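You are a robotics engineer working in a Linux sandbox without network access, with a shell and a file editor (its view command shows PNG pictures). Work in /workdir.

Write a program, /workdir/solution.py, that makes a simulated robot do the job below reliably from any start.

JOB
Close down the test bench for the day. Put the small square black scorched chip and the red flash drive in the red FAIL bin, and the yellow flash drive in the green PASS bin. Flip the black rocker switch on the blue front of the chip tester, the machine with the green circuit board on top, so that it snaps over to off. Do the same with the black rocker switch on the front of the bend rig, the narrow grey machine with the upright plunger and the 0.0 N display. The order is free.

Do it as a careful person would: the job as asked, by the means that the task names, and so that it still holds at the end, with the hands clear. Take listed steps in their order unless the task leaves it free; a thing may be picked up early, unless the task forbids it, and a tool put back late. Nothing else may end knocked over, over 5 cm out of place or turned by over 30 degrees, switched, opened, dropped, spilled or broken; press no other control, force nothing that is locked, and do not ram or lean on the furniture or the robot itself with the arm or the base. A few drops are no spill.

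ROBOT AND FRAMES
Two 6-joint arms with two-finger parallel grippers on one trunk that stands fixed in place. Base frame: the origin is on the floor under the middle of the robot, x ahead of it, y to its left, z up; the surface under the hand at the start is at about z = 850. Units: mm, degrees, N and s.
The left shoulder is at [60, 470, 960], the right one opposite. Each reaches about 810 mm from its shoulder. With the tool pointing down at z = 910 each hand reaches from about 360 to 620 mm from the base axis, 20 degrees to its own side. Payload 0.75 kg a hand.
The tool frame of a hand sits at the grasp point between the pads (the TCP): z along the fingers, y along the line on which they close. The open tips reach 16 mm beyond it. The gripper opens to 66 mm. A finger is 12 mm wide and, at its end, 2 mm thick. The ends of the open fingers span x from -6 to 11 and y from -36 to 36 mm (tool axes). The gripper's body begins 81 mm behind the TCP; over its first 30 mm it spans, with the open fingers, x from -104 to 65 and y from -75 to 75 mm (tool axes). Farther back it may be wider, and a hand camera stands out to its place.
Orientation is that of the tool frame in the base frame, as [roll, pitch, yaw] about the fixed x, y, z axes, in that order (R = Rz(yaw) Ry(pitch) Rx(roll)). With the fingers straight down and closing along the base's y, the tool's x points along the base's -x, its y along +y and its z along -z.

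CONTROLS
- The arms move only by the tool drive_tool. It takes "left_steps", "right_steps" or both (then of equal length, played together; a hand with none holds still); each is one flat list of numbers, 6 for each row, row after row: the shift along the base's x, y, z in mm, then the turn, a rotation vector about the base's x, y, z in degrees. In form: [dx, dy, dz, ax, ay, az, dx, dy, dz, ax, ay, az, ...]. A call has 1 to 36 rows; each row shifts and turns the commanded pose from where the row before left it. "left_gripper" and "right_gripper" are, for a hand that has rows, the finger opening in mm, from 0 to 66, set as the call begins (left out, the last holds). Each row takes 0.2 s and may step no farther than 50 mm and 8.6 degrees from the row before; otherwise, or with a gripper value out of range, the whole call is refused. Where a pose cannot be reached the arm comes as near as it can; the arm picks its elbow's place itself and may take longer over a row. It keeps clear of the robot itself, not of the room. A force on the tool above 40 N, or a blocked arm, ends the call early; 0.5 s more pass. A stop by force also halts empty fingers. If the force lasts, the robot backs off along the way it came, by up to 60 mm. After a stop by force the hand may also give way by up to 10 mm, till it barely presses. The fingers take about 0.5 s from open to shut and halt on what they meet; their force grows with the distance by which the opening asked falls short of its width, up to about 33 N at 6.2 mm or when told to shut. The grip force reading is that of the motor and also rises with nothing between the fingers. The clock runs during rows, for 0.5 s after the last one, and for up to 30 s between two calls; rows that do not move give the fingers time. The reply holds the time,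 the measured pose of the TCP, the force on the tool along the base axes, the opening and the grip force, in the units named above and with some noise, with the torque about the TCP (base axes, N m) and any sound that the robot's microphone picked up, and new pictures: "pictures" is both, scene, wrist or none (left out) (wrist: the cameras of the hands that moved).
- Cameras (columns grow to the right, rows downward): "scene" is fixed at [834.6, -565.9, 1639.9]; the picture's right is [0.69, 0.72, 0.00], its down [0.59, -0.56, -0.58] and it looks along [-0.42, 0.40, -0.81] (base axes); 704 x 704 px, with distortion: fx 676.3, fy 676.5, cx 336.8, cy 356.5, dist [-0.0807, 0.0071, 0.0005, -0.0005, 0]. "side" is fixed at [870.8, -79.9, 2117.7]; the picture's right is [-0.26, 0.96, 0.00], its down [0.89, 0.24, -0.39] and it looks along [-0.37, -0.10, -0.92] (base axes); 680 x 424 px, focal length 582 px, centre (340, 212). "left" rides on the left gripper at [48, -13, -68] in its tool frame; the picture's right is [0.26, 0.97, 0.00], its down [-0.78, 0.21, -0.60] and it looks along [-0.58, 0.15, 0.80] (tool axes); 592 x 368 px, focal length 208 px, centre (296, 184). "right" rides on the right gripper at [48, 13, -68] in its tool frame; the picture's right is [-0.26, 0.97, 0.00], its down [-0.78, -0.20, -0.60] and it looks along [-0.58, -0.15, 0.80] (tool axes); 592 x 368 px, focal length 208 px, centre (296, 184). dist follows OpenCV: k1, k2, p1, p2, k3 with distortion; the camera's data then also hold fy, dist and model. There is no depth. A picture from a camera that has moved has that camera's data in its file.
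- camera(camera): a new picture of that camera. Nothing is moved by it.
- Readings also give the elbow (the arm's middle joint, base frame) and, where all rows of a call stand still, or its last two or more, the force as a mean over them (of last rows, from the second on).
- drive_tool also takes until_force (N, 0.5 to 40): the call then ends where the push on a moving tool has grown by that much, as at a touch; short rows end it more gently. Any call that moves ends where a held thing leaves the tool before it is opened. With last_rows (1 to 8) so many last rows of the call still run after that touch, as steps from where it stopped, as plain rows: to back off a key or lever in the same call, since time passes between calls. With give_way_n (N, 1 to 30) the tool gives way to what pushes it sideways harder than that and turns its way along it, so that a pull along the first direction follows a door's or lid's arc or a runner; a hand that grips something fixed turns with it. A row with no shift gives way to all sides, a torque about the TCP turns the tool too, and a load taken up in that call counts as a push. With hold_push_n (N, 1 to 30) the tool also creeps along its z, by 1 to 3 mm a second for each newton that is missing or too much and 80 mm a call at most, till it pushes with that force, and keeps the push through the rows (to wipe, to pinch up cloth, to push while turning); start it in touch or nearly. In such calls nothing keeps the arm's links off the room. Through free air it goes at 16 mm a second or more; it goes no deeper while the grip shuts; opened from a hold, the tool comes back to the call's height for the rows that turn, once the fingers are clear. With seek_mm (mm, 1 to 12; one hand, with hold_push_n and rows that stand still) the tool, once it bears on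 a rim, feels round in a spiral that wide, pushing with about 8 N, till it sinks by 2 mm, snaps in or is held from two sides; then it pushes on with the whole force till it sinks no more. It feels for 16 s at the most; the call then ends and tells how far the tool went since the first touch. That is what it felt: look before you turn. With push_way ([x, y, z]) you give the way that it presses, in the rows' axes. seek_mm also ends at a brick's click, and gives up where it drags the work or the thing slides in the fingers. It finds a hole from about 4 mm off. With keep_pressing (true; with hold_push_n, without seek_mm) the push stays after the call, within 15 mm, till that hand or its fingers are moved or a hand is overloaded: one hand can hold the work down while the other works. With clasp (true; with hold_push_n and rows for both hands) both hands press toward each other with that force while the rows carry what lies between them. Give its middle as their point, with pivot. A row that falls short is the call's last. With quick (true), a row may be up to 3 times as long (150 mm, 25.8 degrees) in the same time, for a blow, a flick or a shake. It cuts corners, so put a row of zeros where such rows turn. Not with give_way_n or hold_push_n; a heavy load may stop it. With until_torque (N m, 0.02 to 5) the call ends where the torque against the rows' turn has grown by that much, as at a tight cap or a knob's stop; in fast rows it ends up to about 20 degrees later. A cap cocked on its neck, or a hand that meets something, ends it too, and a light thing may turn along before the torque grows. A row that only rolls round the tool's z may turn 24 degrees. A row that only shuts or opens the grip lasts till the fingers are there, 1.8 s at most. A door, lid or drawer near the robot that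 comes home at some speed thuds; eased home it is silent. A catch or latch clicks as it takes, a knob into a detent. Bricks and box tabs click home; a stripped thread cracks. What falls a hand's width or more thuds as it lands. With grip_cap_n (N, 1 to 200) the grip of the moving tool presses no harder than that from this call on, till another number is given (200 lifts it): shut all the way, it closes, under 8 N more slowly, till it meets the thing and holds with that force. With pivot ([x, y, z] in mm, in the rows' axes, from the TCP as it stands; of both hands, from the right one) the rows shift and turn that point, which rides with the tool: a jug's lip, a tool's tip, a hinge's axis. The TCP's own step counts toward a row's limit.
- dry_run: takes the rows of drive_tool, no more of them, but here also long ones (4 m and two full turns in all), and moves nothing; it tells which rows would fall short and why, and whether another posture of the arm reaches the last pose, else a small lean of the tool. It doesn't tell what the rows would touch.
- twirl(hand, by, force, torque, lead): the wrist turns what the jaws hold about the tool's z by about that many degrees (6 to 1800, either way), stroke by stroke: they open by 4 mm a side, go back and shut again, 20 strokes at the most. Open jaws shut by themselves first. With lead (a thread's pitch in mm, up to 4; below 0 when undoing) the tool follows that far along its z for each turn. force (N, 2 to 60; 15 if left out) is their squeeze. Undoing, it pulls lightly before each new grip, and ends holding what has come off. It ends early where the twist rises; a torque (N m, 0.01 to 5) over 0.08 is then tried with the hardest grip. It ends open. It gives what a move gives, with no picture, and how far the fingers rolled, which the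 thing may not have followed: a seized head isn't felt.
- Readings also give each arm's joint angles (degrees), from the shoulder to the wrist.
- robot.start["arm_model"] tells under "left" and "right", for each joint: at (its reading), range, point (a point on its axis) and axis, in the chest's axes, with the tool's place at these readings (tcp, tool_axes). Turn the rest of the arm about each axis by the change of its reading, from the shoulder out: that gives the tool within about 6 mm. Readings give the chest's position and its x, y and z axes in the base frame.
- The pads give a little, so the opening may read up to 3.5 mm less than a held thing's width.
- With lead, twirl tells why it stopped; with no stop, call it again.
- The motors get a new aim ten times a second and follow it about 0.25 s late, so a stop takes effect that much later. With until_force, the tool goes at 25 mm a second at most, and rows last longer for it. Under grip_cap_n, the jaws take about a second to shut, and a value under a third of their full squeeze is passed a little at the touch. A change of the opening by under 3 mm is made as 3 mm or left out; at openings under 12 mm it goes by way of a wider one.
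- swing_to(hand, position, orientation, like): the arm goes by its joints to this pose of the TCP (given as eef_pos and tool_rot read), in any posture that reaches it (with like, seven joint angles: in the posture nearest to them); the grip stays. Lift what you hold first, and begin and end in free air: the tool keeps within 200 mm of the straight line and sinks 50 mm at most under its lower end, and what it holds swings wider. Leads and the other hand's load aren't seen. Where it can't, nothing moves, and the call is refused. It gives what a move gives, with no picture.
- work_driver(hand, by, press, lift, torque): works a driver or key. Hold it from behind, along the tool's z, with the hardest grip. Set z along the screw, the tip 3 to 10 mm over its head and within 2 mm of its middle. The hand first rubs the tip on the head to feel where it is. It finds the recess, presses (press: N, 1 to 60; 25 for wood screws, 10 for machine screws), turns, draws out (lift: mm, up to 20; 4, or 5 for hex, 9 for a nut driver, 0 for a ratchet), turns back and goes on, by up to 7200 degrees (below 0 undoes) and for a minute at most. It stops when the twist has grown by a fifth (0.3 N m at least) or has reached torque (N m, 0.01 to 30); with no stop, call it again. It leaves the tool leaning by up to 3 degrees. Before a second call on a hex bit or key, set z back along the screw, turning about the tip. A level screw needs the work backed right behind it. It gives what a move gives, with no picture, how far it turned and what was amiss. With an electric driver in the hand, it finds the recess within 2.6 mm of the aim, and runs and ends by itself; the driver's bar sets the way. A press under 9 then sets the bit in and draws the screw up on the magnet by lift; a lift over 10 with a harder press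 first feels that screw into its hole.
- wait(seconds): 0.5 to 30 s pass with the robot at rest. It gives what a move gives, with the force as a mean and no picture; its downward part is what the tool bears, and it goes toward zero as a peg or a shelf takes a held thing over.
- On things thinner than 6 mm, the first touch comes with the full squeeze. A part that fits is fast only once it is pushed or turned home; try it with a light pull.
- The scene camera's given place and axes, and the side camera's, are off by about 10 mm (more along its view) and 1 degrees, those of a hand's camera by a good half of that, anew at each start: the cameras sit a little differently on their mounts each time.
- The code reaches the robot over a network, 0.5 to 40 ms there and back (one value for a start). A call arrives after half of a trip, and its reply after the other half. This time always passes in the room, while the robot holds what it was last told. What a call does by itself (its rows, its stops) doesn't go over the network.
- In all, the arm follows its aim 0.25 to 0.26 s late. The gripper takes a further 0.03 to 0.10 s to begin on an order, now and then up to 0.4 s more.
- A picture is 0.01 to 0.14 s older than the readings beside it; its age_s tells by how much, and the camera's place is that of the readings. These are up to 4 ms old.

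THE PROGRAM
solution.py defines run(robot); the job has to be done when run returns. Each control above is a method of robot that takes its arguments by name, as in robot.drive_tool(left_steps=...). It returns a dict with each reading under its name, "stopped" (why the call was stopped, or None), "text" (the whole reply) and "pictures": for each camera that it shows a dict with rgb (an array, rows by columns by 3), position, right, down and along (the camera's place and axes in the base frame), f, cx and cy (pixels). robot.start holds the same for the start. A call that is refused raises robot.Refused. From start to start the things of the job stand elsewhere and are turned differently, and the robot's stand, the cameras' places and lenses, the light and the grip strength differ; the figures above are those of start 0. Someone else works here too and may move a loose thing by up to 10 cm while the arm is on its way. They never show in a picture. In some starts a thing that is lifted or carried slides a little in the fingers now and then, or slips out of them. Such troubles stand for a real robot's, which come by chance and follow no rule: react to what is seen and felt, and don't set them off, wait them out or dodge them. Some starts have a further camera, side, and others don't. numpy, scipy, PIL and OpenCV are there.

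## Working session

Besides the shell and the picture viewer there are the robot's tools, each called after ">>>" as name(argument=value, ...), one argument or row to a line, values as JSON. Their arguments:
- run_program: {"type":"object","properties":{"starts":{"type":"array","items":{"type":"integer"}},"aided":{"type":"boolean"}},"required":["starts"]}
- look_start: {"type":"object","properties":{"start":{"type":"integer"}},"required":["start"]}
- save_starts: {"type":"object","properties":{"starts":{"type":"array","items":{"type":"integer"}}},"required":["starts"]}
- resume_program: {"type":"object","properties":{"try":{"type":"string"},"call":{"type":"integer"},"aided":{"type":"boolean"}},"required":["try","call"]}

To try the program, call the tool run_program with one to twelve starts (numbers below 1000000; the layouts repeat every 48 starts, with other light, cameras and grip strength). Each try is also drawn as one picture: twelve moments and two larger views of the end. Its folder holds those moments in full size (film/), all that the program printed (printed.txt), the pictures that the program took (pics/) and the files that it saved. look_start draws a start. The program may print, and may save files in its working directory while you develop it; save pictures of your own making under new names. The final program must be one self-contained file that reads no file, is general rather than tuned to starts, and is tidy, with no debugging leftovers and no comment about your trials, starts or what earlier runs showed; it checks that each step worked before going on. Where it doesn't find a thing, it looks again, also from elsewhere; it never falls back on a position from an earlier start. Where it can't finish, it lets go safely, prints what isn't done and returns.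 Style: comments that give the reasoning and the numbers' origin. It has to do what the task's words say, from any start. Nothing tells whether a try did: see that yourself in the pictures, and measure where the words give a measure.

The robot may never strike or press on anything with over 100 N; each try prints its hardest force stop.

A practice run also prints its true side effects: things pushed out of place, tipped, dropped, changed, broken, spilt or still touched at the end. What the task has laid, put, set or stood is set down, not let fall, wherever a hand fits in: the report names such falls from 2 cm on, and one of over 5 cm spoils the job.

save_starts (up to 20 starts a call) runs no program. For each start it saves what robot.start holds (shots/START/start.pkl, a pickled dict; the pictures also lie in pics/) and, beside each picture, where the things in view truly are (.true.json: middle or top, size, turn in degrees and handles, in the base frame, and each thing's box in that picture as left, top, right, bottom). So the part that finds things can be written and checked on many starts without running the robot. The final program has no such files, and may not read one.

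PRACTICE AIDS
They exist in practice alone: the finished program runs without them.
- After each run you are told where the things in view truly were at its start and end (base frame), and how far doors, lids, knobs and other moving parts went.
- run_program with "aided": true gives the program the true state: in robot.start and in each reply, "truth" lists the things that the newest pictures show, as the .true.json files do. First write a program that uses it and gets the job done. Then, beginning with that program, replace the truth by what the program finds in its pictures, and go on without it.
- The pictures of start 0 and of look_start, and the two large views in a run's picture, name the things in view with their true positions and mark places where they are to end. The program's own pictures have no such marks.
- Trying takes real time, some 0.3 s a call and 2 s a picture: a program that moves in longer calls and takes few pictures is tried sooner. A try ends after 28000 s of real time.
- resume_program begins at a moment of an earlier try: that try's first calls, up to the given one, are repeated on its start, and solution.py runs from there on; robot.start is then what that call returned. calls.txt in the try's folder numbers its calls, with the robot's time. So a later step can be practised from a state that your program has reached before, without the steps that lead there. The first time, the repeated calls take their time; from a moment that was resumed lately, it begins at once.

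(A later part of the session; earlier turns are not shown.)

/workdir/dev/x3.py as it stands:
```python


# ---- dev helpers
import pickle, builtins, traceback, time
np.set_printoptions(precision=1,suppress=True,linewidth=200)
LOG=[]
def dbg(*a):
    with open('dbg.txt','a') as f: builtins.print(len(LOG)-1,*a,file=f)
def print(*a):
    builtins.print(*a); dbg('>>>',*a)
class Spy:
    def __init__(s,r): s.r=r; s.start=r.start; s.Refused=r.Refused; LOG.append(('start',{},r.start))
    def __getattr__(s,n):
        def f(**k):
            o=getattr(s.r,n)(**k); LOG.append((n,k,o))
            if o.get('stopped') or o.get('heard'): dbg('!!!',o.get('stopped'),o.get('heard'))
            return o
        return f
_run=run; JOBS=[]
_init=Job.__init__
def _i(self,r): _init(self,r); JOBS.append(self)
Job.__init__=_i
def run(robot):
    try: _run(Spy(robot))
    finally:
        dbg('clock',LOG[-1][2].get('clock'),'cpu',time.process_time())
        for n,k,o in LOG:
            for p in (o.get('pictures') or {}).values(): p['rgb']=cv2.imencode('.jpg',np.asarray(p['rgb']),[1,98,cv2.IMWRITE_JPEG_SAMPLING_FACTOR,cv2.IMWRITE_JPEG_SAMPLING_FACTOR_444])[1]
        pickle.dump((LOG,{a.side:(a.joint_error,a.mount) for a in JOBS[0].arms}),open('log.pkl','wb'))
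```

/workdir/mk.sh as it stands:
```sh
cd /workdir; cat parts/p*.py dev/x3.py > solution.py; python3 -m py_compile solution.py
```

>>> run_program(
  starts=[25,20,23],
  aided=true,
)

```text
start 25: the program ran to its end; ended at 320 s after 188 calls; force stops 0; side effects: none; picture: runs/030_start25/film.png
truly, at the start (base frame, mm): chip tester power switch middle [706.0, 427.0, 888.0], turned to 7.0 degrees (shut -7.0, open 7.0); bend rig power switch middle [722.0, 195.0, 883.0], turned to 7.0 degrees (shut -7.0, open 7.0); flash drive middle [337.0, 236.0, 855.0], turned 149.0 degrees; fail bin middle [350.0, 90.0, 875.0], turned -152.0 degrees; flash drive middle [301.0, 375.0, 855.0], turned -162.0 degrees; pass bin middle [343.0, 611.0, 875.0], turned -144.0 degrees; scorched chip middle [554.0, 350.0, 852.0], turned -137.0 degrees; flash module middle [535.0, 72.0, 851.0], turned -81.0 degrees; memory card middle [547.0, -27.0, 852.0], turned -76.0 degrees; test board middle [545.0, 218.0, 852.0], turned -83.0 degrees; plastic tweezers middle [675.0, 378.0, 854.0], turned -78.0 degrees; chip tester start button middle [705.0, 471.0, 899.0], slid to -0.0 (shut 0.0, open 2.0); chip tester test dial middle [693.0, 537.0, 894.0], turned to -30.0 degrees (shut -30.0, open 30.0); flash module middle [590.0, 81.0, 851.0], turned -92.0 degrees; cleanroom wiper middle [579.0, -140.0, 853.0], its own corners [[519.0, -94.0, 851.0], [517.0, -100.0, 851.0], [522.0, -101.0, 852.0], [529.0, -97.0, 854.0]], 30% lying open; test bench drives drawer middle [339.0, 425.0, 667.0], slid to 0.0 (shut 0.0, open 380.0)
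truly, at the end (base frame, mm): chip tester power switch middle [706.0, 427.0, 888.0], turned to 7.0 degrees (shut -7.0, open 7.0); bend rig power switch middle [722.0, 195.0, 883.0], turned to 7.0 degrees (shut -7.0, open 7.0); flash drive middle [337.0, 236.0, 855.0], turned 149.0 degrees; fail bin middle [350.0, 90.0, 875.0], turned -152.0 degrees; flash drive middle [336.0, 611.0, 858.0], turned -168.0 degrees; pass bin middle [343.0, 611.0, 875.0], turned -144.0 degrees; scorched chip middle [344.0, 126.0, 855.0], turned 118.0 degrees; solid-state drive middle [603.0, -404.0, 855.0], turned 3.0 degrees; solid-state drive middle [610.0, -509.0, 855.0], turned 4.0 degrees; antistatic foam pad middle [606.0, -629.0, 863.0]; solid-state drive middle [596.0, -299.0, 855.0], turned 6.0 degrees; drive copier mode dial middle [688.0, -485.0, 891.0], turned to -60.0 degrees (shut -60.0, open 60.0); chip tester test dial middle [693.0, 537.0, 894.0], turned to -30.0 degrees (shut -30.0, open 30.0); test board middle [545.0, 218.0, 852.0], turned -83.0 degrees; drive copier start button middle [700.0, -549.0, 896.0], slid to -0.0 (shut 0.0, open 2.0); chip tester start button middle [705.0, 471.0, 899.0], slid to -0.0 (shut 0.0, open 2.0)
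truly, parts that move: chip tester power switch turns from -7 (shut) to 7 (open) degrees: 7 at the start, 7 to 7 on the way, 7 at the end; bend rig power switch turns from -7 (shut) to 7 (open) degrees: 7 at the start, 7 to 7 on the way, 7 at the end; chip tester start button slides from 0 (shut) to 2 (open) mm: -0 at the start, -0 to -0 on the way, -0 at the end; chip tester test dial turns from -30 (shut) to 30 (open) degrees: -30 at the start, -30 to -30 on the way, -30 at the end; test bench drives drawer slides from 0 (shut) to 380 (open) mm: 0 at the start, 0 to 0 on the way, 0 at the end; drive copier mode dial turns from -60 (shut) to 60 (open) degrees: -60 at the start, -60 to -60 on the way, -60 at the end; bend rig zero button slides from 0 (shut) to 2 (open) mm: -0 at the start, -0 to -0 on the way, -0 at the end; bend rig ram slides from 0 (shut) to 20 (open) mm: -0 at the start, -0 to -0 on the way, -0 at the end
CHIP 78 [558.5 349. ] 0.86 False False
EDGE [550.1 280.4] True
CHIP 105 [553.2 290.2] 0.49 True True
CHIP 135 [501.1 302.3] 0.81 True False
CHIP 164 [447.2 304.3] 0.84 False False
CHIP 188 [346.2 124.8] 0.83 False False
The bench is closed down.

start 20: the program ran to its end; ended at 190 s after 111 calls; force stops 0; side effects: none; picture: runs/030_start20/film.png
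truly, at the start (base frame, mm): chip tester power switch middle [743.0, 486.0, 888.0], turned to 7.0 degrees (shut -7.0, open 7.0); bend rig power switch middle [766.0, 254.0, 883.0], turned to 7.0 degrees (shut -7.0, open 7.0); flash drive middle [407.0, 367.0, 855.0], turned -130.0 degrees; fail bin middle [436.0, 125.0, 875.0], turned 156.0 degrees; flash drive middle [476.0, 406.0, 855.0], turned -158.0 degrees; pass bin middle [403.0, 712.0, 875.0], turned 67.0 degrees; scorched chip middle [541.0, 385.0, 852.0], turned -117.0 degrees; memory card middle [568.0, 24.0, 852.0], turned -74.0 degrees; flash module middle [553.0, 123.0, 851.0], turned -79.0 degrees; test board middle [559.0, 269.0, 852.0], turned -81.0 degrees; flash module middle [608.0, 133.0, 851.0], turned -90.0 degrees; cleanroom wiper middle [632.0, -86.0, 853.0], its own corners [[571.0, -41.0, 851.0], [569.0, -47.0, 851.0], [574.0, -48.0, 852.0], [581.0, -43.0, 854.0]], 30% lying open; plastic tweezers middle [684.0, 432.0, 854.0], turned -76.0 degrees; test board middle [664.0, 274.0, 852.0], turned -88.0 degrees; memory module middle [680.0, 115.0, 852.0], turned -82.0 degrees; chip tester start button middle [741.0, 529.0, 899.0], slid to -0.0 (shut 0.0, open 2.0)
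truly, at the end (base frame, mm): chip tester power switch middle [743.0, 486.0, 888.0], turned to 7.0 degrees (shut -7.0, open 7.0); bend rig power switch middle [766.0, 254.0, 883.0], turned to 7.0 degrees (shut -7.0, open 7.0); flash drive middle [407.0, 367.0, 855.0], turned -130.0 degrees; fail bin middle [436.0, 125.0, 875.0], turned 156.0 degrees; flash drive middle [400.0, 706.0, 858.0], turned -116.0 degrees; pass bin middle [403.0, 712.0, 875.0], turned 67.0 degrees; scorched chip middle [451.0, 159.0, 855.0], turned -112.0 degrees; test board middle [559.0, 269.0, 852.0], turned -81.0 degrees; solid-state drive middle [645.0, -456.0, 855.0], turned 6.0 degrees; solid-state drive middle [635.0, -351.0, 855.0], turned 5.0 degrees; antistatic foam pad middle [674.0, -574.0, 863.0]; plastic tweezers middle [684.0, 432.0, 854.0], turned -76.0 degrees; test bench drives drawer middle [376.0, 472.0, 667.0], slid to 0.0 (shut 0.0, open 380.0); solid-state drive middle [625.0, -247.0, 855.0], turned 8.0 degrees; chip tester start button middle [741.0, 529.0, 899.0], slid to -0.0 (shut 0.0, open 2.0); test board middle [664.0, 274.0, 852.0], turned -88.0 degrees
truly, parts that move: chip tester power switch turns from -7 (shut) to 7 (open) degrees: 7 at the start, 7 to 7 on the way, 7 at the end; bend rig power switch turns from -7 (shut) to 7 (open) degrees: 7 at the start, 7 to 7 on the way, 7 at the end; chip tester start button slides from 0 (shut) to 2 (open) mm: -0 at the start, -0 to -0 on the way, -0 at the end; test bench drives drawer slides from 0 (shut) to 380 (open) mm: 0 at the start, 0 to 0 on the way, 0 at the end; bend rig zero button slides from 0 (shut) to 2 (open) mm: -0 at the start, -0 to -0 on the way, -0 at the end; chip tester test dial turns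 from -30 (shut) to 30 (open) degrees: -30 at the start, -30 to -30 on the way, -30 at the end; bend rig ram slides from 0 (shut) to 20 (open) mm: -0 at the start, -0 to -0 on the way, -0 at the end; drive copier mode dial turns from -60 (shut) to 60 (open) degrees: -60 at the start, -60 to -60 on the way, -60 at the end
CHIP 77 [545.  378.5] 0.85 False False
Setback: the scorched chip has moved.
CHIP 86 [626.8 392.2] 0.86 False False
EDGE [615.5 331.5] False
CHIP 111 [452. 153.] 0.84 False True
The bench is closed down.

start 23: the program ran to its end; ended at 432 s after 249 calls; force stops 0; side effects: chip d tipped; picture: runs/030_start23/film.png
truly, at the start (base frame, mm): chip tester power switch middle [809.0, -310.0, 888.0], turned to 7.0 degrees (shut -7.0, open 7.0); bend rig power switch middle [790.0, -542.0, 883.0], turned to 7.0 degrees (shut -7.0, open 7.0); flash drive middle [362.0, -386.0, 855.0], turned 56.0 degrees; fail bin middle [484.0, -596.0, 875.0], turned -170.0 degrees; flash drive middle [507.0, -346.0, 855.0], turned -123.0 degrees; pass bin middle [422.0, -141.0, 875.0], turned 44.0 degrees; scorched chip middle [657.0, -373.0, 852.0], turned 48.0 degrees; test board middle [628.0, -493.0, 852.0], turned -92.0 degrees; flash module middle [596.0, -636.0, 851.0], turned -90.0 degrees; flash module middle [651.0, -636.0, 851.0], turned -101.0 degrees; memory card middle [593.0, -736.0, 852.0], turned -85.0 degrees; test board middle [732.0, -507.0, 852.0], turned -99.0 degrees; test bench drives drawer middle [446.0, -258.0, 667.0], slid to 0.0 (shut 0.0, open 380.0)
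truly, at the end (base frame, mm): chip tester power switch middle [809.0, -310.0, 888.0], turned to 7.0 degrees (shut -7.0, open 7.0); bend rig power switch middle [790.0, -542.0, 883.0], turned to 7.0 degrees (shut -7.0, open 7.0); flash drive middle [362.0, -386.0, 855.0], turned 56.0 degrees; fail bin middle [484.0, -596.0, 875.0], turned -170.0 degrees; flash drive middle [416.0, -145.0, 858.0], turned -136.0 degrees; pass bin middle [422.0, -141.0, 875.0], turned 44.0 degrees; scorched chip middle [607.0, -456.0, 854.0], turned 117.0 degrees; test board middle [619.0, -518.0, 852.0], turned -95.0 degrees; flash module middle [596.0, -636.0, 851.0], turned -90.0 degrees; flash module middle [651.0, -636.0, 851.0], turned -101.0 degrees; memory card middle [593.0, -736.0, 852.0], turned -85.0 degrees
truly, parts that move: chip tester power switch turns from -7 (shut) to 7 (open) degrees: 7 at the start, 7 to 7 on the way, 7 at the end; bend rig power switch turns from -7 (shut) to 7 (open) degrees: 7 at the start, 7 to 7 on the way, 7 at the end; test bench drives drawer slides from 0 (shut) to 380 (open) mm: 0 at the start, 0 to 0 on the way, 0 at the end; bend rig zero button slides from 0 (shut) to 2 (open) mm: -0 at the start, -0 to -0 on the way, -0 at the end; bend rig ram slides from 0 (shut) to 20 (open) mm: -0 at the start, -0 to -0 on the way, -0 at the end; chip tester start button slides from 0 (shut) to 2 (open) mm: -0 at the start, -0 to -0 on the way, -0 at the end; chip tester test dial turns from -30 (shut) to 30 (open) degrees: -30 at the start, -30 to -30 on the way, -30 at the end; test bench modules drawer slides from 0 (shut) to 380 (open) mm: 0 at the start, 0 to 0 on the way, 0 at the end
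Setback: the yellow flash drive has moved.
CHIP 91 [ 660.5 -368. ] 0.82 False False
EDGE [ 632.9 -427. ] True
CHIP 119 [ 630.2 -414.4] 0.44 True True
Setback: the fingers missed the scorched chip.
Setback: the scorched chip is not where it was thought to be.
CHIP 148 [ 680.7 -452.4] 0.44 True True
Setback: the fingers missed the scorched chip.
CHIP 172 [ 667.  -450.7] 0.45 True True
Setback: the fingers missed the scorched chip.
CHIP 197 [ 654.2 -477.9] 0.47 False True
Setback: the scorched chip has moved.
CHIP 205 [ 653.  -498.2] 0.49 False True
Setback: the scorched chip has moved.
CHIP 213 [ 651.7 -517.9] 0.45 False True
Setback: the scorched chip has moved.
CHIP 219 [ 653.5 -498.7] 0.44 False True
Setback: the scorched chip has moved.
CHIP 227 [ 651.7 -518.4] 0.48 False True
Setback: the scorched chip has moved.
CHIP 233 [ 654.  -498.2] 0.43 False True
Setback: the scorched chip has moved.
CHIP 244 [ 651.7 -517.4] 0.43 False True
Setback: the scorched chip has moved.
Not done: the scorched chip is not seen in the FAIL bin.
```

```bash
cd /workdir; sh mk.sh
```

```text
(no output)
```

>>> run_program(
  starts=[48,49,50,51,52,53,102,55,56,57,70,78],
)

```text
start 48: the program ran to its end; ended at 354 s after 240 calls; force stops 0; side effects: chip d was dropped, not set down; scorched chip was let fall 17 cm into its place; picture: runs/031_start48/film.png
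truly, at the start (base frame, mm): chip tester power switch middle [739.0, -152.0, 888.0], turned to 7.0 degrees (shut -7.0, open 7.0); bend rig power switch middle [755.0, -385.0, 883.0], turned to 7.0 degrees (shut -7.0, open 7.0); flash drive middle [282.0, -280.0, 855.0], turned 124.0 degrees; fail bin middle [398.0, -372.0, 875.0], turned -160.0 degrees; flash drive middle [476.0, -247.0, 855.0], turned -8.0 degrees; pass bin middle [323.0, 10.0, 875.0], turned 142.0 degrees; scorched chip middle [562.0, -230.0, 852.0], turned -172.0 degrees; test board middle [565.0, -349.0, 852.0], turned -83.0 degrees; flash module middle [555.0, -495.0, 851.0], turned -81.0 degrees; test bench drives drawer middle [372.0, -155.0, 667.0], slid to 0.0 (shut 0.0, open 380.0); flash module middle [609.0, -486.0, 851.0], turned -92.0 degrees; memory card middle [567.0, -594.0, 852.0], turned -76.0 degrees; test board middle [670.0, -347.0, 852.0], turned -90.0 degrees; log book middle [641.0, 215.0, 874.0], turned -84.0 degrees; log book middle [641.0, 215.0, 858.0], turned -83.0 degrees; memory module middle [681.0, -506.0, 852.0], turned -84.0 degrees
truly, at the end (base frame, mm): chip tester power switch middle [739.0, -152.0, 888.0], turned to -7.0 degrees (shut -7.0, open 7.0); bend rig power switch middle [755.0, -385.0, 883.0], turned to -6.9 degrees (shut -7.0, open 7.0); flash drive middle [405.0, -371.0, 858.0], turned 14.0 degrees; fail bin middle [398.0, -372.0, 875.0], turned -160.0 degrees; flash drive middle [332.0, 22.0, 858.0], turned 64.0 degrees; pass bin middle [323.0, 10.0, 875.0], turned 142.0 degrees; scorched chip middle [355.0, -355.0, 855.0], turned -170.0 degrees; flash module middle [555.0, -495.0, 851.0], turned -81.0 degrees; test board middle [565.0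, -349.0, 852.0], turned -83.0 degrees; memory card middle [567.0, -594.0, 852.0], turned -76.0 degrees; flash module middle [609.0, -486.0, 851.0], turned -92.0 degrees; memory module middle [681.0, -506.0, 852.0], turned -84.0 degrees; test board middle [670.0, -347.0, 852.0], turned -90.0 degrees; cleanroom wiper middle [611.0, -720.0, 853.0], its own corners [[551.0, -673.0, 851.0], [550.0, -679.0, 851.0], [555.0, -680.0, 852.0], [561.0, -676.0, 854.0]], 30% lying open; log book middle [641.0, 215.0, 874.0], turned -84.0 degrees; log book middle [641.0, 215.0, 858.0], turned -83.0 degrees
truly, parts that move: chip tester power switch turns from -7 (shut) to 7 (open) degrees: 7 at the start, -7 to 7 on the way, -7 at the end; bend rig power switch turns from -7 (shut) to 7 (open) degrees: 7 at the start, -6.9 to 7 on the way, -6.9 at the end; test bench drives drawer slides from 0 (shut) to 380 (open) mm: 0 at the start, 0 to 0 on the way, 0 at the end; bend rig zero button slides from 0 (shut) to 2 (open) mm: -0 at the start, -0 to -0 on the way, -0 at the end; chip tester start button slides from 0 (shut) to 2 (open) mm: -0 at the start, -0 to -0 on the way, -0 at the end; bend rig ram slides from 0 (shut) to 20 (open) mm: -0 at the start, -0 to -0 on the way, -0 at the end; chip tester test dial turns from -30 (shut) to 30 (open) degrees: -30 at the start, -30 to -30 on the way, -30 at the end; test bench modules drawer slides from 0 (shut) to 380 (open) mm: 0 at the start, 0 to 0 on the way, 0 at the end
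Setback: the scorched chip left the fingers.
Setback: the fingers missed the scorched chip.
Setback: the scorched chip has moved.
Setback: the scorched chip has moved.
Setback: the scorched chip left the fingers.
Setback: the scorched chip is not where it was thought to be.
Setback: the scorched chip is not where it was thought to be.
Not done: the scorched chip fell into its bin instead of being set down.

start 49: the program ran to its end; ended at 227 s after 139 calls; force stops 0; side effects: none; picture: runs/031_start49/film.png
truly, at the start (base frame, mm): chip tester power switch middle [763.0, -261.0, 888.0], turned to 7.0 degrees (shut -7.0, open 7.0); bend rig power switch middle [739.0, -493.0, 883.0], turned to 7.0 degrees (shut -7.0, open 7.0); flash drive middle [511.0, -323.0, 855.0], turned 108.0 degrees; fail bin middle [407.0, -503.0, 875.0], turned 75.0 degrees; flash drive middle [412.0, -353.0, 855.0], turned 143.0 degrees; pass bin middle [467.0, -76.0, 875.0], turned -123.0 degrees; scorched chip middle [632.0, -308.0, 852.0], turned -142.0 degrees; flash module middle [544.0, -583.0, 851.0], turned -91.0 degrees; test board middle [578.0, -441.0, 852.0], turned -93.0 degrees; flash module middle [599.0, -583.0, 851.0], turned -102.0 degrees; memory card middle [539.0, -683.0, 852.0], turned -86.0 degrees; test board middle [682.0, -456.0, 852.0], turned -100.0 degrees; test bench drives drawer middle [400.0, -201.0, 667.0], slid to 0.0 (shut 0.0, open 380.0); memory module middle [666.0, -615.0, 852.0], turned -94.0 degrees; bend rig zero button middle [745.0, -451.0, 894.0], slid to -0.0 (shut 0.0, open 2.0); cleanroom wiper middle [541.0, -799.0, 853.0], its own corners [[490.0, -743.0, 851.0], [488.0, -748.0, 851.0], [492.0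, -750.0, 852.0], [499.0, -747.0, 854.0]], 30% lying open
truly, at the end (base frame, mm): chip tester power switch middle [763.0, -261.0, 888.0], turned to -6.9 degrees (shut -7.0, open 7.0); bend rig power switch middle [739.0, -493.0, 883.0], turned to -7.0 degrees (shut -7.0, open 7.0); flash drive middle [405.0, -495.0, 858.0], turned 99.0 degrees; fail bin middle [407.0, -503.0, 875.0], turned 75.0 degrees; flash drive middle [465.0, -81.0, 858.0], turned -120.0 degrees; pass bin middle [467.0, -76.0, 875.0], turned -123.0 degrees; scorched chip middle [447.0, -499.0, 855.0], turned -111.0 degrees; flash module middle [544.0, -583.0, 851.0], turned -91.0 degrees; test board middle [578.0, -441.0, 852.0], turned -93.0 degrees; flash module middle [599.0, -583.0, 851.0], turned -102.0 degrees; memory card middle [539.0, -683.0, 852.0], turned -86.0 degrees; test board middle [682.0, -456.0, 852.0], turned -100.0 degrees; memory module middle [666.0, -615.0, 852.0], turned -94.0 degrees; bend rig zero button middle [745.0, -451.0, 894.0], slid to -0.0 (shut 0.0, open 2.0); cleanroom wiper middle [541.0, -799.0, 853.0], its own corners [[490.0, -743.0, 851.0], [488.0, -748.0, 851.0], [492.0, -750.0, 852.0], [499.0, -747.0, 854.0]], 30% lying open
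truly, parts that move: chip tester power switch turns from -7 (shut) to 7 (open) degrees: 7 at the start, -6.9 to 7 on the way, -6.9 at the end; bend rig power switch turns from -7 (shut) to 7 (open) degrees: 7 at the start, -7 to 7 on the way, -7 at the end; test bench drives drawer slides from 0 (shut) to 380 (open) mm: 0 at the start, 0 to 0 on the way, 0 at the end; bend rig zero button slides from 0 (shut) to 2 (open) mm: -0 at the start, -0 to -0 on the way, -0 at the end; bend rig ram slides from 0 (shut) to 20 (open) mm: -0 at the start, -0 to -0 on the way, -0 at the end; chip tester start button slides from 0 (shut) to 2 (open) mm: -0 at the start, -0 to -0 on the way, -0 at the end; chip tester test dial turns from -30 (shut) to 30 (open) degrees: -30 at the start, -30 to -30 on the way, -30 at the end; chip tester socket lid turns from 0 (shut) to 105 (open) degrees: -0 at the start, -0 to -0 on the way, -0 at the end
The bench is closed down.

start 50: the program ran to its end; ended at 251 s after 152 calls; force stops 0; side effects: none; picture: runs/031_start50/film.png
truly, at the start (base frame, mm): chip tester power switch middle [720.0, 411.0, 888.0], turned to 7.0 degrees (shut -7.0, open 7.0); bend rig power switch middle [730.0, 178.0, 883.0], turned to 7.0 degrees (shut -7.0, open 7.0); flash drive middle [327.0, 286.0, 855.0], turned 85.0 degrees; fail bin middle [342.0, 79.0, 875.0], turned 14.0 degrees; flash drive middle [477.0, 291.0, 855.0], turned 0.0 degrees; pass bin middle [422.0, 631.0, 875.0], turned -24.0 degrees; scorched chip middle [585.0, 350.0, 852.0], turned -90.0 degrees; flash module middle [552.0, 61.0, 851.0], turned -83.0 degrees; memory card middle [561.0, -39.0, 852.0], turned -78.0 degrees; flash module middle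 [607.0, 68.0, 851.0], turned -94.0 degrees; test board middle [566.0, 207.0, 852.0], turned -85.0 degrees; cleanroom wiper middle [579.0, -153.0, 853.0], its own corners [[520.0, -105.0, 851.0], [518.0, -111.0, 851.0], [523.0, -112.0, 852.0], [530.0, -108.0, 854.0]], 30% lying open; test bench drives drawer middle [353.0, 418.0, 667.0], slid to 0.0 (shut 0.0, open 380.0); chip tester test dial middle [710.0, 521.0, 894.0], turned to -30.0 degrees (shut -30.0, open 30.0); chip tester start button middle [721.0, 455.0, 899.0], slid to -0.0 (shut 0.0, open 2.0); memory module middle [678.0, 46.0, 852.0], turned -86.0 degrees
truly, at the end (base frame, mm): chip tester power switch middle [720.0, 411.0, 888.0], turned to -7.0 degrees (shut -7.0, open 7.0); bend rig power switch middle [730.0, 178.0, 883.0], turned to -7.0 degrees (shut -7.0, open 7.0); flash drive middle [349.0, 74.0, 858.0], turned -25.0 degrees; fail bin middle [342.0, 79.0, 875.0], turned 14.0 degrees; flash drive middle [428.0, 629.0, 858.0], turned -19.0 degrees; pass bin middle [422.0, 631.0, 875.0], turned -24.0 degrees; scorched chip middle [347.0, 115.0, 855.0], turned -84.0 degrees; solid-state drive middle [608.0, -417.0, 855.0], turned 1.0 degrees; solid-state drive middle [612.0, -522.0, 855.0], turned 2.0 degrees; antistatic foam pad middle [593.0, -643.0, 863.0]; solid-state drive middle [603.0, -312.0, 855.0], turned 4.0 degrees; drive copier mode dial middle [678.0, -501.0, 891.0], turned to -60.0 degrees (shut -60.0, open 60.0); drive copier start button middle [689.0, -565.0, 896.0], slid to -0.0 (shut 0.0, open 2.0); test bench drives drawer middle [353.0, 418.0, 667.0], slid to 0.0 (shut 0.0, open 380.0); test board middle [566.0, 207.0, 852.0], turned -85.0 degrees; drive copier stop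 button middle [691.0, -606.0, 896.0], slid to -0.0 (shut 0.0, open 2.0)
truly, parts that move: chip tester power switch turns from -7 (shut) to 7 (open) degrees: 7 at the start, -7 to 7 on the way, -7 at the end; bend rig power switch turns from -7 (shut) to 7 (open) degrees: 7 at the start, -7 to 7 on the way, -7 at the end; test bench drives drawer slides from 0 (shut) to 380 (open) mm: 0 at the start, 0 to 0 on the way, 0 at the end; chip tester test dial turns from -30 (shut) to 30 (open) degrees: -30 at the start, -30 to -30 on the way, -30 at the end; chip tester start button slides from 0 (shut) to 2 (open) mm: -0 at the start, -0 to -0 on the way, -0 at the end; drive copier mode dial turns from -60 (shut) to 60 (open) degrees: -60 at the start, -60 to -60 on the way, -60 at the end; bend rig zero button slides from 0 (shut) to 2 (open) mm: -0 at the start, -0 to -0 on the way, -0 at the end; bend rig ram slides from 0 (shut) to 20 (open) mm: -0 at the start, -0 to -0 on the way, -0 at the end
Setback: the red flash drive has moved.
The bench is closed down.

start 51: the program ran to its end; ended at 308 s after 183 calls; force stops 0; side effects: none; picture: runs/031_start51/film.png
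truly, at the start (base frame, mm): chip tester power switch middle [691.0, 117.0, 888.0], turned to 7.0 degrees (shut -7.0, open 7.0); bend rig power switch middle [689.0, -116.0, 883.0], turned to 7.0 degrees (shut -7.0, open 7.0); flash drive middle [436.0, 50.0, 855.0], turned -139.0 degrees; fail bin middle [308.0, -233.0, 875.0], turned 79.0 degrees; flash drive middle [284.0, 103.0, 855.0], turned 110.0 degrees; pass bin middle [281.0, 220.0, 875.0], turned 98.0 degrees; scorched chip middle [534.0, 64.0, 852.0], turned 98.0 degrees; flash module middle [481.0, -224.0, 851.0], turned -85.0 degrees; test board middle [502.0, -79.0, 852.0], turned -87.0 degrees; flash module middle [536.0, -219.0, 851.0], turned -96.0 degrees; memory card middle [486.0, -324.0, 852.0], turned -80.0 degrees; test board middle [607.0, -85.0, 852.0], turned -94.0 degrees; memory module middle [606.0, -245.0, 852.0], turned -88.0 degrees; bend rig zero button middle [691.0, -75.0, 894.0], slid to -0.0 (shut 0.0, open 2.0); cleanroom wiper middle [521.0, -440.0, 853.0], its own corners [[464.0, -389.0, 851.0], [463.0, -394.0, 851.0], [467.0, -396.0, 852.0], [474.0, -392.0, 854.0]], 30% lying open; plastic tweezers middle [643.0, 70.0, 854.0], turned -82.0 degrees
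truly, at the end (base frame, mm): chip tester power switch middle [691.0, 117.0, 888.0], turned to -7.0 degrees (shut -7.0, open 7.0); bend rig power switch middle [689.0, -116.0, 883.0], turned to -7.0 degrees (shut -7.0, open 7.0); flash drive middle [285.0, -227.0, 858.0], turned 167.0 degrees; fail bin middle [308.0, -233.0, 875.0], turned 79.0 degrees; flash drive middle [280.0, 227.0, 858.0], turned 102.0 degrees; pass bin middle [281.0, 220.0, 875.0], turned 98.0 degrees; scorched chip middle [347.0, -226.0, 855.0], turned 172.0 degrees; cleanroom wiper middle [521.0, -440.0, 853.0], its own corners [[464.0, -389.0, 851.0], [463.0, -394.0, 851.0], [467.0, -396.0, 852.0], [474.0, -392.0, 854.0]], 30% lying open; memory card middle [486.0, -324.0, 852.0], turned -80.0 degrees; solid-state drive middle [514.0, -599.0, 855.0], turned 2.0 degrees; log book middle [621.0, 491.0, 874.0], turned -89.0 degrees; log book middle [621.0, 491.0, 858.0], turned -88.0 degrees; solvent dispenser middle [624.0, -585.0, 894.0], turned -90.0 degrees; flash module middle [481.0, -224.0, 851.0], turned -85.0 degrees; solid-state drive middle [513.0, -704.0, 855.0], turned -1.0 degrees; antistatic brush middle [645.0, -429.0, 857.0], turned -87.0 degrees
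truly, parts that move: chip tester power switch turns from -7 (shut) to 7 (open) degrees: 7 at the start, -7 to 7 on the way, -7 at the end; bend rig power switch turns from -7 (shut) to 7 (open) degrees: 7 at the start, -7 to 7 on the way, -7 at the end; bend rig zero button slides from 0 (shut) to 2 (open) mm: -0 at the start, -0 to -0 on the way, -0 at the end; chip tester test dial turns from -30 (shut) to 30 (open) degrees: -30 at the start, -30 to -30 on the way, -30 at the end; chip tester start button slides from 0 (shut) to 2 (open) mm: -0 at the start, -0 to -0 on the way, -0 at the end; chip tester socket lid turns from 0 (shut) to 105 (open) degrees: -0 at the start, -0 to -0 on the way, -0 at the end; desiccator nitrogen valve turns from 0 (shut) to 90 (open) degrees: -0 at the start, -0 to -0 on the way, -0 at the end; test bench drives drawer slides from 0 (shut) to 380 (open) mm: 0 at the start, 0 to 0 on the way, 0 at the end
The bench is closed down.

start 52: the program ran to its end; ended at 835 s after 535 calls; force stops 0; side effects: none; picture: runs/031_start52/film.png
truly, at the start (base frame, mm): chip tester power switch middle [719.0, 130.0, 888.0], turned to 7.0 degrees (shut -7.0, open 7.0); bend rig power switch middle [710.0, -102.0, 883.0], turned to 7.0 degrees (shut -7.0, open 7.0); flash drive middle [353.0, 138.0, 855.0], turned -58.0 degrees; fail bin middle [310.0, -82.0, 875.0], turned 131.0 degrees; flash drive middle [445.0, 62.0, 855.0], turned 115.0 degrees; pass bin middle [411.0, 338.0, 875.0], turned 77.0 degrees; scorched chip middle [537.0, 70.0, 852.0], turned -104.0 degrees; test board middle [524.0, -71.0, 852.0], turned -89.0 degrees; chip tester test dial middle [717.0, 241.0, 894.0], turned to -30.0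 degrees (shut -30.0, open 30.0); chip tester start button middle [723.0, 174.0, 899.0], slid to -0.0 (shut 0.0, open 2.0); flash module middle [498.0, -215.0, 851.0], turned -87.0 degrees; plastic tweezers middle [670.0, 74.0, 854.0], turned -84.0 degrees; flash module middle [553.0, -212.0, 851.0], turned -98.0 degrees; log book middle [662.0, 506.0, 874.0], turned -90.0 degrees; log book middle [661.0, 506.0, 858.0], turned -90.0 degrees; memory card middle [499.0, -315.0, 852.0], turned -82.0 degrees
truly, at the end (base frame, mm): chip tester power switch middle [719.0, 130.0, 888.0], turned to -7.0 degrees (shut -7.0, open 7.0); bend rig power switch middle [710.0, -102.0, 883.0], turned to -7.0 degrees (shut -7.0, open 7.0); flash drive middle [332.0, -70.0, 858.0], turned -49.0 degrees; fail bin middle [310.0, -82.0, 875.0], turned 131.0 degrees; flash drive middle [412.0, 345.0, 858.0], turned 101.0 degrees; pass bin middle [411.0, 338.0, 875.0], turned 77.0 degrees; scorched chip middle [537.0, 70.0, 852.0], turned -104.0 degrees; cleanroom wiper middle [531.0, -421.0, 853.0], its own corners [[477.0, -368.0, 851.0], [475.0, -373.0, 851.0], [479.0, -375.0, 852.0], [486.0, -371.0, 854.0]], 30% lying open; solid-state drive middle [519.0, -591.0, 855.0], turned 0.0 degrees; memory card middle [499.0, -315.0, 852.0], turned -82.0 degrees; solvent dispenser middle [629.0, -580.0, 894.0], turned -92.0 degrees; solid-state drive middle [515.0, -696.0, 855.0], turned -3.0 degrees; log book middle [662.0, 506.0, 874.0], turned -90.0 degrees; antistatic brush middle [655.0, -425.0, 857.0], turned -89.0 degrees; flash module middle [498.0, -215.0, 851.0], turned -87.0 degrees; log book middle [661.0, 506.0, 858.0], turned -90.0 degrees
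truly, parts that move: chip tester power switch turns from -7 (shut) to 7 (open) degrees: 7 at the start, -7 to 7 on the way, -7 at the end; bend rig power switch turns from -7 (shut) to 7 (open) degrees: 7 at the start, -7 to 7 on the way, -7 at the end; chip tester test dial turns from -30 (shut) to 30 (open) degrees: -30 at the start, -30 to -30 on the way, -30 at the end; chip tester start button slides from 0 (shut) to 2 (open) mm: -0 at the start, -0 to -0 on the way, -0 at the end; chip tester socket lid turns from 0 (shut) to 105 (open) degrees: -0 at the start, -0 to -0 on the way, -0 at the end; desiccator nitrogen valve turns from 0 (shut) to 90 (open) degrees: -0 at the start, -0 to -0 on the way, -0 at the end; bend rig zero button slides from 0 (shut) to 2 (open) mm: -0 at the start, -0 to -0 on the way, -0 at the end; desiccator door turns from 0 (shut) to 105 (open) degrees: 0 at the start, 0 to 0 on the way, 0 at the end
Setback: the scorched chip has moved.
Setback: the scorched chip has moved.
Setback: the scorched chip has moved.
Setback: the scorched chip has moved.
Setback: the scorched chip has moved.
Setback: the scorched chip has moved.
Setback: the scorched chip has moved.
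Setback: the scorched chip has moved.
Setback: the scorched chip has moved.
Setback: the scorched chip has moved.
Setback: the scorched chip has moved.
Setback: the scorched chip has moved.
Setback: the scorched chip has moved.
Setback: the scorched chip has moved.
Setback: the scorched chip has moved.
Setback: the scorched chip has moved.
Setback: the scorched chip has moved.
Setback: the scorched chip has moved.
Setback: the scorched chip has moved.
Setback: the scorched chip has moved.
Setback: the scorched chip has moved.
Setback: the scorched chip has moved.
Setback: the scorched chip has moved.
Setback: the scorched chip has moved.
Not done: the scorched chip is not seen in the FAIL bin.

start 53: the program ran to its end; ended at 299 s after 185 calls; force stops 0; side effects: none; picture: runs/031_start53/film.png
truly, at the start (base frame, mm): chip tester power switch middle [712.0, 127.0, 888.0], turned to 7.0 degrees (shut -7.0, open 7.0); bend rig power switch middle [719.0, -106.0, 883.0], turned to 7.0 degrees (shut -7.0, open 7.0); flash drive middle [449.0, 129.0, 855.0], turned -6.0 degrees; fail bin middle [378.0, -4.0, 875.0], turned -86.0 degrees; flash drive middle [585.0, 112.0, 855.0], turned 102.0 degrees; pass bin middle [495.0, 293.0, 875.0], turned 4.0 degrees; scorched chip middle [552.0, 48.0, 852.0], turned -127.0 degrees; test board middle [556.0, -75.0, 852.0], turned -85.0 degrees; flash module middle [540.0, -221.0, 851.0], turned -83.0 degrees; flash module middle [595.0, -214.0, 851.0], turned -94.0 degrees; chip tester test dial middle [703.0, 237.0, 894.0], turned to -30.0 degrees (shut -30.0, open 30.0); chip tester start button middle [713.0, 171.0, 899.0], slid to -0.0 (shut 0.0, open 2.0); memory card middle [547.0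, -320.0, 852.0], turned -78.0 degrees; test board middle [661.0, -77.0, 852.0], turned -92.0 degrees; plastic tweezers middle [692.0, 79.0, 854.0], turned -80.0 degrees; memory module middle [665.0, -237.0, 852.0], turned -86.0 degrees
truly, at the end (base frame, mm): chip tester power switch middle [712.0, 127.0, 888.0], turned to -7.0 degrees (shut -7.0, open 7.0); bend rig power switch middle [719.0, -106.0, 883.0], turned to -7.0 degrees (shut -7.0, open 7.0); flash drive middle [369.0, -8.0, 858.0], turned -56.0 degrees; fail bin middle [378.0, -4.0, 875.0], turned -86.0 degrees; flash drive middle [492.0, 292.0, 858.0], turned -141.0 degrees; pass bin middle [495.0, 293.0, 875.0], turned 4.0 degrees; scorched chip middle [415.0, 1.0, 855.0], turned -170.0 degrees; cleanroom wiper middle [562.0, -435.0, 853.0], its own corners [[504.0, -386.0, 851.0], [502.0, -392.0, 851.0], [507.0, -393.0, 852.0], [514.0, -389.0, 854.0]], 30% lying open; memory card middle [547.0, -320.0, 852.0], turned -78.0 degrees; log book middle [630.0, 498.0, 874.0], turned -87.0 degrees; solid-state drive middle [585.0, -594.0, 855.0], turned 4.0 degrees; log book middle [629.0, 498.0, 858.0], turned -86.0 degrees; flash module middle [540.0, -221.0, 851.0], turned -83.0 degrees; solid-state drive middle [588.0, -699.0, 855.0], turned 1.0 degrees; solvent dispenser middle [695.0, -576.0, 894.0], turned -88.0 degrees; desiccator door middle [763.0, -391.0, 1114.0], turned to 0.0 degrees (shut 0.0, open 105.0)
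truly, parts that move: chip tester power switch turns from -7 (shut) to 7 (open) degrees: 7 at the start, -7 to 7 on the way, -7 at the end; bend rig power switch turns from -7 (shut) to 7 (open) degrees: 7 at the start, -7 to 7 on the way, -7 at the end; chip tester test dial turns from -30 (shut) to 30 (open) degrees: -30 at the start, -30 to -30 on the way, -30 at the end; chip tester start button slides from 0 (shut) to 2 (open) mm: -0 at the start, -0 to -0 on the way, -0 at the end; bend rig zero button slides from 0 (shut) to 2 (open) mm: -0 at the start, -0 to -0 on the way, -0 at the end; chip tester socket lid turns from 0 (shut) to 105 (open) degrees: -0 at the start, -0 to -0 on the way, -0 at the end; bend rig ram slides from 0 (shut) to 20 (open) mm: -0 at the start, -0 to -0 on the way, -0 at the end; desiccator door turns from 0 (shut) to 105 (open) degrees: 0 at the start, 0 to 0 on the way, 0 at the end
Setback: the scorched chip left the fingers.
The bench is closed down.

start 102: the program ran to its end; ended at 237 s after 148 calls; force stops 0; side effects: none; picture: runs/031_start102/film.png
truly, at the start (base frame, mm): chip tester power switch middle [768.0, -81.0, 888.0], turned to 7.0 degrees (shut -7.0, open 7.0); bend rig power switch middle [786.0, -314.0, 883.0], turned to 7.0 degrees (shut -7.0, open 7.0); flash drive middle [365.0, -166.0, 855.0], turned -130.0 degrees; fail bin middle [395.0, -338.0, 875.0], turned 74.0 degrees; flash drive middle [544.0, -192.0, 855.0], turned 73.0 degrees; pass bin middle [396.0, 49.0, 875.0], turned -114.0 degrees; scorched chip middle [588.0, -179.0, 852.0], turned 132.0 degrees; test board middle [618.0, -291.0, 852.0], turned -83.0 degrees; test bench drives drawer middle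 [401.0, -86.0, 667.0], slid to 0.0 (shut 0.0, open 380.0); flash module middle [608.0, -437.0, 851.0], turned -81.0 degrees
truly, at the end (base frame, mm): chip tester power switch middle [768.0, -81.0, 888.0], turned to -7.0 degrees (shut -7.0, open 7.0); bend rig power switch middle [786.0, -314.0, 883.0], turned to -7.0 degrees (shut -7.0, open 7.0); flash drive middle [379.0, -340.0, 858.0], turned -97.0 degrees; fail bin middle [391.0, -337.0, 875.0], turned 75.0 degrees; flash drive middle [398.0, 54.0, 858.0], turned 58.0 degrees; pass bin middle [396.0, 49.0, 875.0], turned -114.0 degrees; scorched chip middle [431.0, -337.0, 855.0], turned 155.0 degrees; flash module middle [608.0, -437.0, 851.0], turned -81.0 degrees; memory card middle [621.0, -536.0, 852.0], turned -76.0 degrees; flash module middle [663.0, -428.0, 851.0], turned -92.0 degrees; test board middle [618.0, -291.0, 852.0], turned -83.0 degrees; cleanroom wiper middle [645.0, -650.0, 853.0], its own corners [[584.0, -604.0, 851.0], [583.0, -609.0, 851.0], [588.0, -611.0, 852.0], [594.0, -606.0, 854.0]], 30% lying open; log book middle [669.0, 286.0, 874.0], turned -84.0 degrees; log book middle [668.0, 286.0, 858.0], turned -83.0 degrees; memory module middle [735.0, -447.0, 852.0], turned -84.0 degrees
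truly, parts that move: chip tester power switch turns from -7 (shut) to 7 (open) degrees: 7 at the start, -7 to 7 on the way, -7 at the end; bend rig power switch turns from -7 (shut) to 7 (open) degrees: 7 at the start, -7 to 7 on the way, -7 at the end; test bench drives drawer slides from 0 (shut) to 380 (open) mm: 0 at the start, 0 to 0 on the way, 0 at the end; bend rig zero button slides from 0 (shut) to 2 (open) mm: -0 at the start, -0 to -0 on the way, -0 at the end; bend rig ram slides from 0 (shut) to 20 (open) mm: -0 at the start, -0 to -0 on the way, -0 at the end; chip tester start button slides from 0 (shut) to 2 (open) mm: -0 at the start, -0 to -0 on the way, -0 at the end; desiccator door turns from 0 (shut) to 105 (open) degrees: 0 at the start, 0 to 0 on the way, 0 at the end; chip tester test dial turns from -30 (shut) to 30 (open) degrees: -30 at the start, -30 to -30 on the way, -30 at the end
Setback: the yellow flash drive has moved.
The bench is closed down.

start 55: the program ran to its end; ended at 262 s after 166 calls; force stops 2, the hardest at 40 N; side effects: none; picture: runs/031_start55/film.png
truly, at the start (base frame, mm): chip tester power switch middle [751.0, -170.0, 888.0], turned to 7.0 degrees (shut -7.0, open 7.0); bend rig power switch middle [775.0, -402.0, 883.0], turned to 7.0 degrees (shut -7.0, open 7.0); flash drive middle [429.0, -348.0, 855.0], turned 106.0 degrees; fail bin middle [442.0, -484.0, 875.0], turned 109.0 degrees; flash drive middle [361.0, -251.0, 855.0], turned -108.0 degrees; pass bin middle [414.0, 60.0, 875.0], turned 160.0 degrees; scorched chip middle [579.0, -244.0, 852.0], turned -36.0 degrees; log book middle [641.0, 194.0, 874.0], turned -82.0 degrees; log book middle [641.0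, 194.0, 858.0], turned -82.0 degrees; test board middle [606.0, -383.0, 852.0], turned -81.0 degrees
truly, at the end (base frame, mm): chip tester power switch middle [751.0, -170.0, 888.0], turned to -7.0 degrees (shut -7.0, open 7.0); bend rig power switch middle [775.0, -402.0, 883.0], turned to -7.0 degrees (shut -7.0, open 7.0); flash drive middle [446.0, -489.0, 858.0], turned -47.0 degrees; fail bin middle [442.0, -484.0, 875.0], turned 109.0 degrees; flash drive middle [407.0, 32.0, 858.0], turned -119.0 degrees; pass bin middle [414.0, 60.0, 875.0], turned 160.0 degrees; scorched chip middle [476.0, -469.0, 855.0], turned -149.0 degrees; flash module middle [601.0, -529.0, 851.0], turned -79.0 degrees; test board middle [606.0, -383.0, 852.0], turned -81.0 degrees; memory card middle [616.0, -628.0, 852.0], turned -74.0 degrees; flash module middle [655.0, -519.0, 851.0], turned -90.0 degrees; test board middle [711.0, -377.0, 852.0], turned -88.0 degrees; log book middle [641.0, 194.0, 874.0], turned -82.0 degrees; memory module middle [727.0, -537.0, 852.0], turned -82.0 degrees; log book middle [641.0, 194.0, 858.0], turned -82.0 degrees
truly, parts that move: chip tester power switch turns from -7 (shut) to 7 (open) degrees: 7 at the start, -7 to 7 on the way, -7 at the end; bend rig power switch turns from -7 (shut) to 7 (open) degrees: 7 at the start, -7 to 7 on the way, -7 at the end; bend rig zero button slides from 0 (shut) to 2 (open) mm: -0 at the start, -0 to -0 on the way, -0 at the end; chip tester start button slides from 0 (shut) to 2 (open) mm: -0 at the start, -0 to -0 on the way, -0 at the end; bend rig ram slides from 0 (shut) to 20 (open) mm: -0 at the start, -0 to -0 on the way, -0 at the end; chip tester test dial turns from -30 (shut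) to 30 (open) degrees: -30 at the start, -30 to -30 on the way, -30 at the end; test bench drives drawer slides from 0 (shut) to 380 (open) mm: 0 at the start, 0 to 0 on the way, 0 at the end; chip tester socket lid turns from 0 (shut) to 105 (open) degrees: -0 at the start, -0 to -0 on the way, -0 at the end
Setback: the yellow flash drive has moved.
The bench is closed down.

start 56: the program ran to its end; ended at 224 s after 137 calls; force stops 0; side effects: none; picture: runs/031_start56/film.png
truly, at the start (base frame, mm): chip tester power switch middle [727.0, -141.0, 888.0], turned to 7.0 degrees (shut -7.0, open 7.0); bend rig power switch middle [725.0, -374.0, 883.0], turned to 7.0 degrees (shut -7.0, open 7.0); flash drive middle [361.0, -141.0, 855.0], turned 78.0 degrees; fail bin middle [359.0, -426.0, 875.0], turned 63.0 degrees; flash drive middle [505.0, -217.0, 855.0], turned -71.0 degrees; pass bin middle [518.0, 1.0, 875.0], turned -172.0 degrees; scorched chip middle [583.0, -226.0, 852.0], turned 142.0 degrees; flash module middle [542.0, -482.0, 851.0], turned -85.0 degrees; test board middle [563.0, -337.0, 852.0], turned -87.0 degrees; flash module middle [597.0, -477.0, 851.0], turned -96.0 degrees; memory card middle [546.0, -582.0, 852.0], turned -80.0 degrees; memory module middle [667.0, -503.0, 852.0], turned -88.0 degrees; test board middle [668.0, -343.0, 852.0], turned -94.0 degrees; test bench drives drawer middle [361.0, -115.0, 667.0], slid to 0.0 (shut 0.0, open 380.0); cleanroom wiper middle [556.0, -697.0, 853.0], its own corners [[500.0, -646.0, 851.0], [498.0, -652.0, 851.0], [503.0, -654.0, 852.0], [510.0, -650.0, 854.0]], 30% lying open; bend rig zero button middle [727.0, -333.0, 894.0], slid to -0.0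 (shut 0.0, open 2.0)
truly, at the end (base frame, mm): chip tester power switch middle [727.0, -141.0, 888.0], turned to -7.0 degrees (shut -7.0, open 7.0); bend rig power switch middle [725.0, -374.0, 883.0], turned to -7.0 degrees (shut -7.0, open 7.0); flash drive middle [355.0, -417.0, 858.0], turned 40.0 degrees; fail bin middle [357.0, -424.0, 875.0], turned 63.0 degrees; flash drive middle [515.0, 3.0, 858.0], turned 180.0 degrees; pass bin middle [519.0, 2.0, 875.0], turned -172.0 degrees; scorched chip middle [394.0, -432.0, 855.0], turned 143.0 degrees; flash module middle [542.0, -482.0, 851.0], turned -85.0 degrees; memory card middle [546.0, -582.0, 852.0], turned -80.0 degrees; flash module middle [597.0, -477.0, 851.0], turned -96.0 degrees; test board middle [563.0, -337.0, 852.0], turned -87.0 degrees; cleanroom wiper middle [556.0, -697.0, 853.0], its own corners [[500.0, -646.0, 851.0], [498.0, -652.0, 851.0], [503.0, -654.0, 852.0], [510.0, -650.0, 854.0]], 30% lying open; memory module middle [667.0, -503.0, 852.0], turned -88.0 degrees; test board middle [668.0, -343.0, 852.0], turned -94.0 degrees; log book middle [658.0, 233.0, 874.0], turned -89.0 degrees; bend rig zero button middle [727.0, -333.0, 894.0], slid to -0.0 (shut 0.0, open 2.0)
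truly, parts that move: chip tester power switch turns from -7 (shut) to 7 (open) degrees: 7 at the start, -7 to 7 on the way, -7 at the end; bend rig power switch turns from -7 (shut) to 7 (open) degrees: 7 at the start, -7 to 7 on the way, -7 at the end; test bench drives drawer slides from 0 (shut) to 380 (open) mm: 0 at the start, 0 to 0 on the way, 0 at the end; bend rig zero button slides from 0 (shut) to 2 (open) mm: -0 at the start, -0 to -0 on the way, -0 at the end; desiccator door turns from 0 (shut) to 105 (open) degrees: 0 at the start, 0 to 0 on the way, 0 at the end; bend rig ram slides from 0 (shut) to 20 (open) mm: -0 at the start, -0 to -0 on the way, -0 at the end; chip tester start button slides from 0 (shut) to 2 (open) mm: -0 at the start, -0 to -0 on the way, -0 at the end; chip tester test dial turns from -30 (shut) to 30 (open) degrees: -30 at the start, -30 to -30 on the way, -30 at the end
The bench is closed down.

start 57: the program ran to its end; ended at 219 s after 136 calls; force stops 1, the hardest at 40 N; side effects: none; picture: runs/031_start57/film.png
truly, at the start (base frame, mm): chip tester power switch middle [746.0, 372.0, 888.0], turned to 7.0 degrees (shut -7.0, open 7.0); bend rig power switch middle [737.0, 139.0, 883.0], turned to 7.0 degrees (shut -7.0, open 7.0); flash drive middle [435.0, 301.0, 855.0], turned -2.0 degrees; fail bin middle [382.0, 125.0, 875.0], turned 25.0 degrees; flash drive middle [508.0, 387.0, 855.0], turned -166.0 degrees; pass bin middle [420.0, 544.0, 875.0], turned -123.0 degrees; scorched chip middle [528.0, 292.0, 852.0], turned -51.0 degrees; memory card middle [529.0, -53.0, 852.0], turned -82.0 degrees; flash module middle [527.0, 47.0, 851.0], turned -87.0 degrees; flash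 module middle [582.0, 50.0, 851.0], turned -98.0 degrees; cleanroom wiper middle [560.0, -180.0, 853.0], its own corners [[505.0, -127.0, 851.0], [503.0, -133.0, 851.0], [508.0, -134.0, 852.0], [515.0, -131.0, 854.0]], 30% lying open; test board middle [552.0, 191.0, 852.0], turned -89.0 degrees; memory module middle [651.0, 23.0, 852.0], turned -90.0 degrees; test bench drives drawer middle [380.0, 407.0, 667.0], slid to 0.0 (shut 0.0, open 380.0); solid-state drive middle [549.0, -329.0, 855.0], turned 0.0 degrees; plastic tweezers middle [697.0, 336.0, 854.0], turned -84.0 degrees
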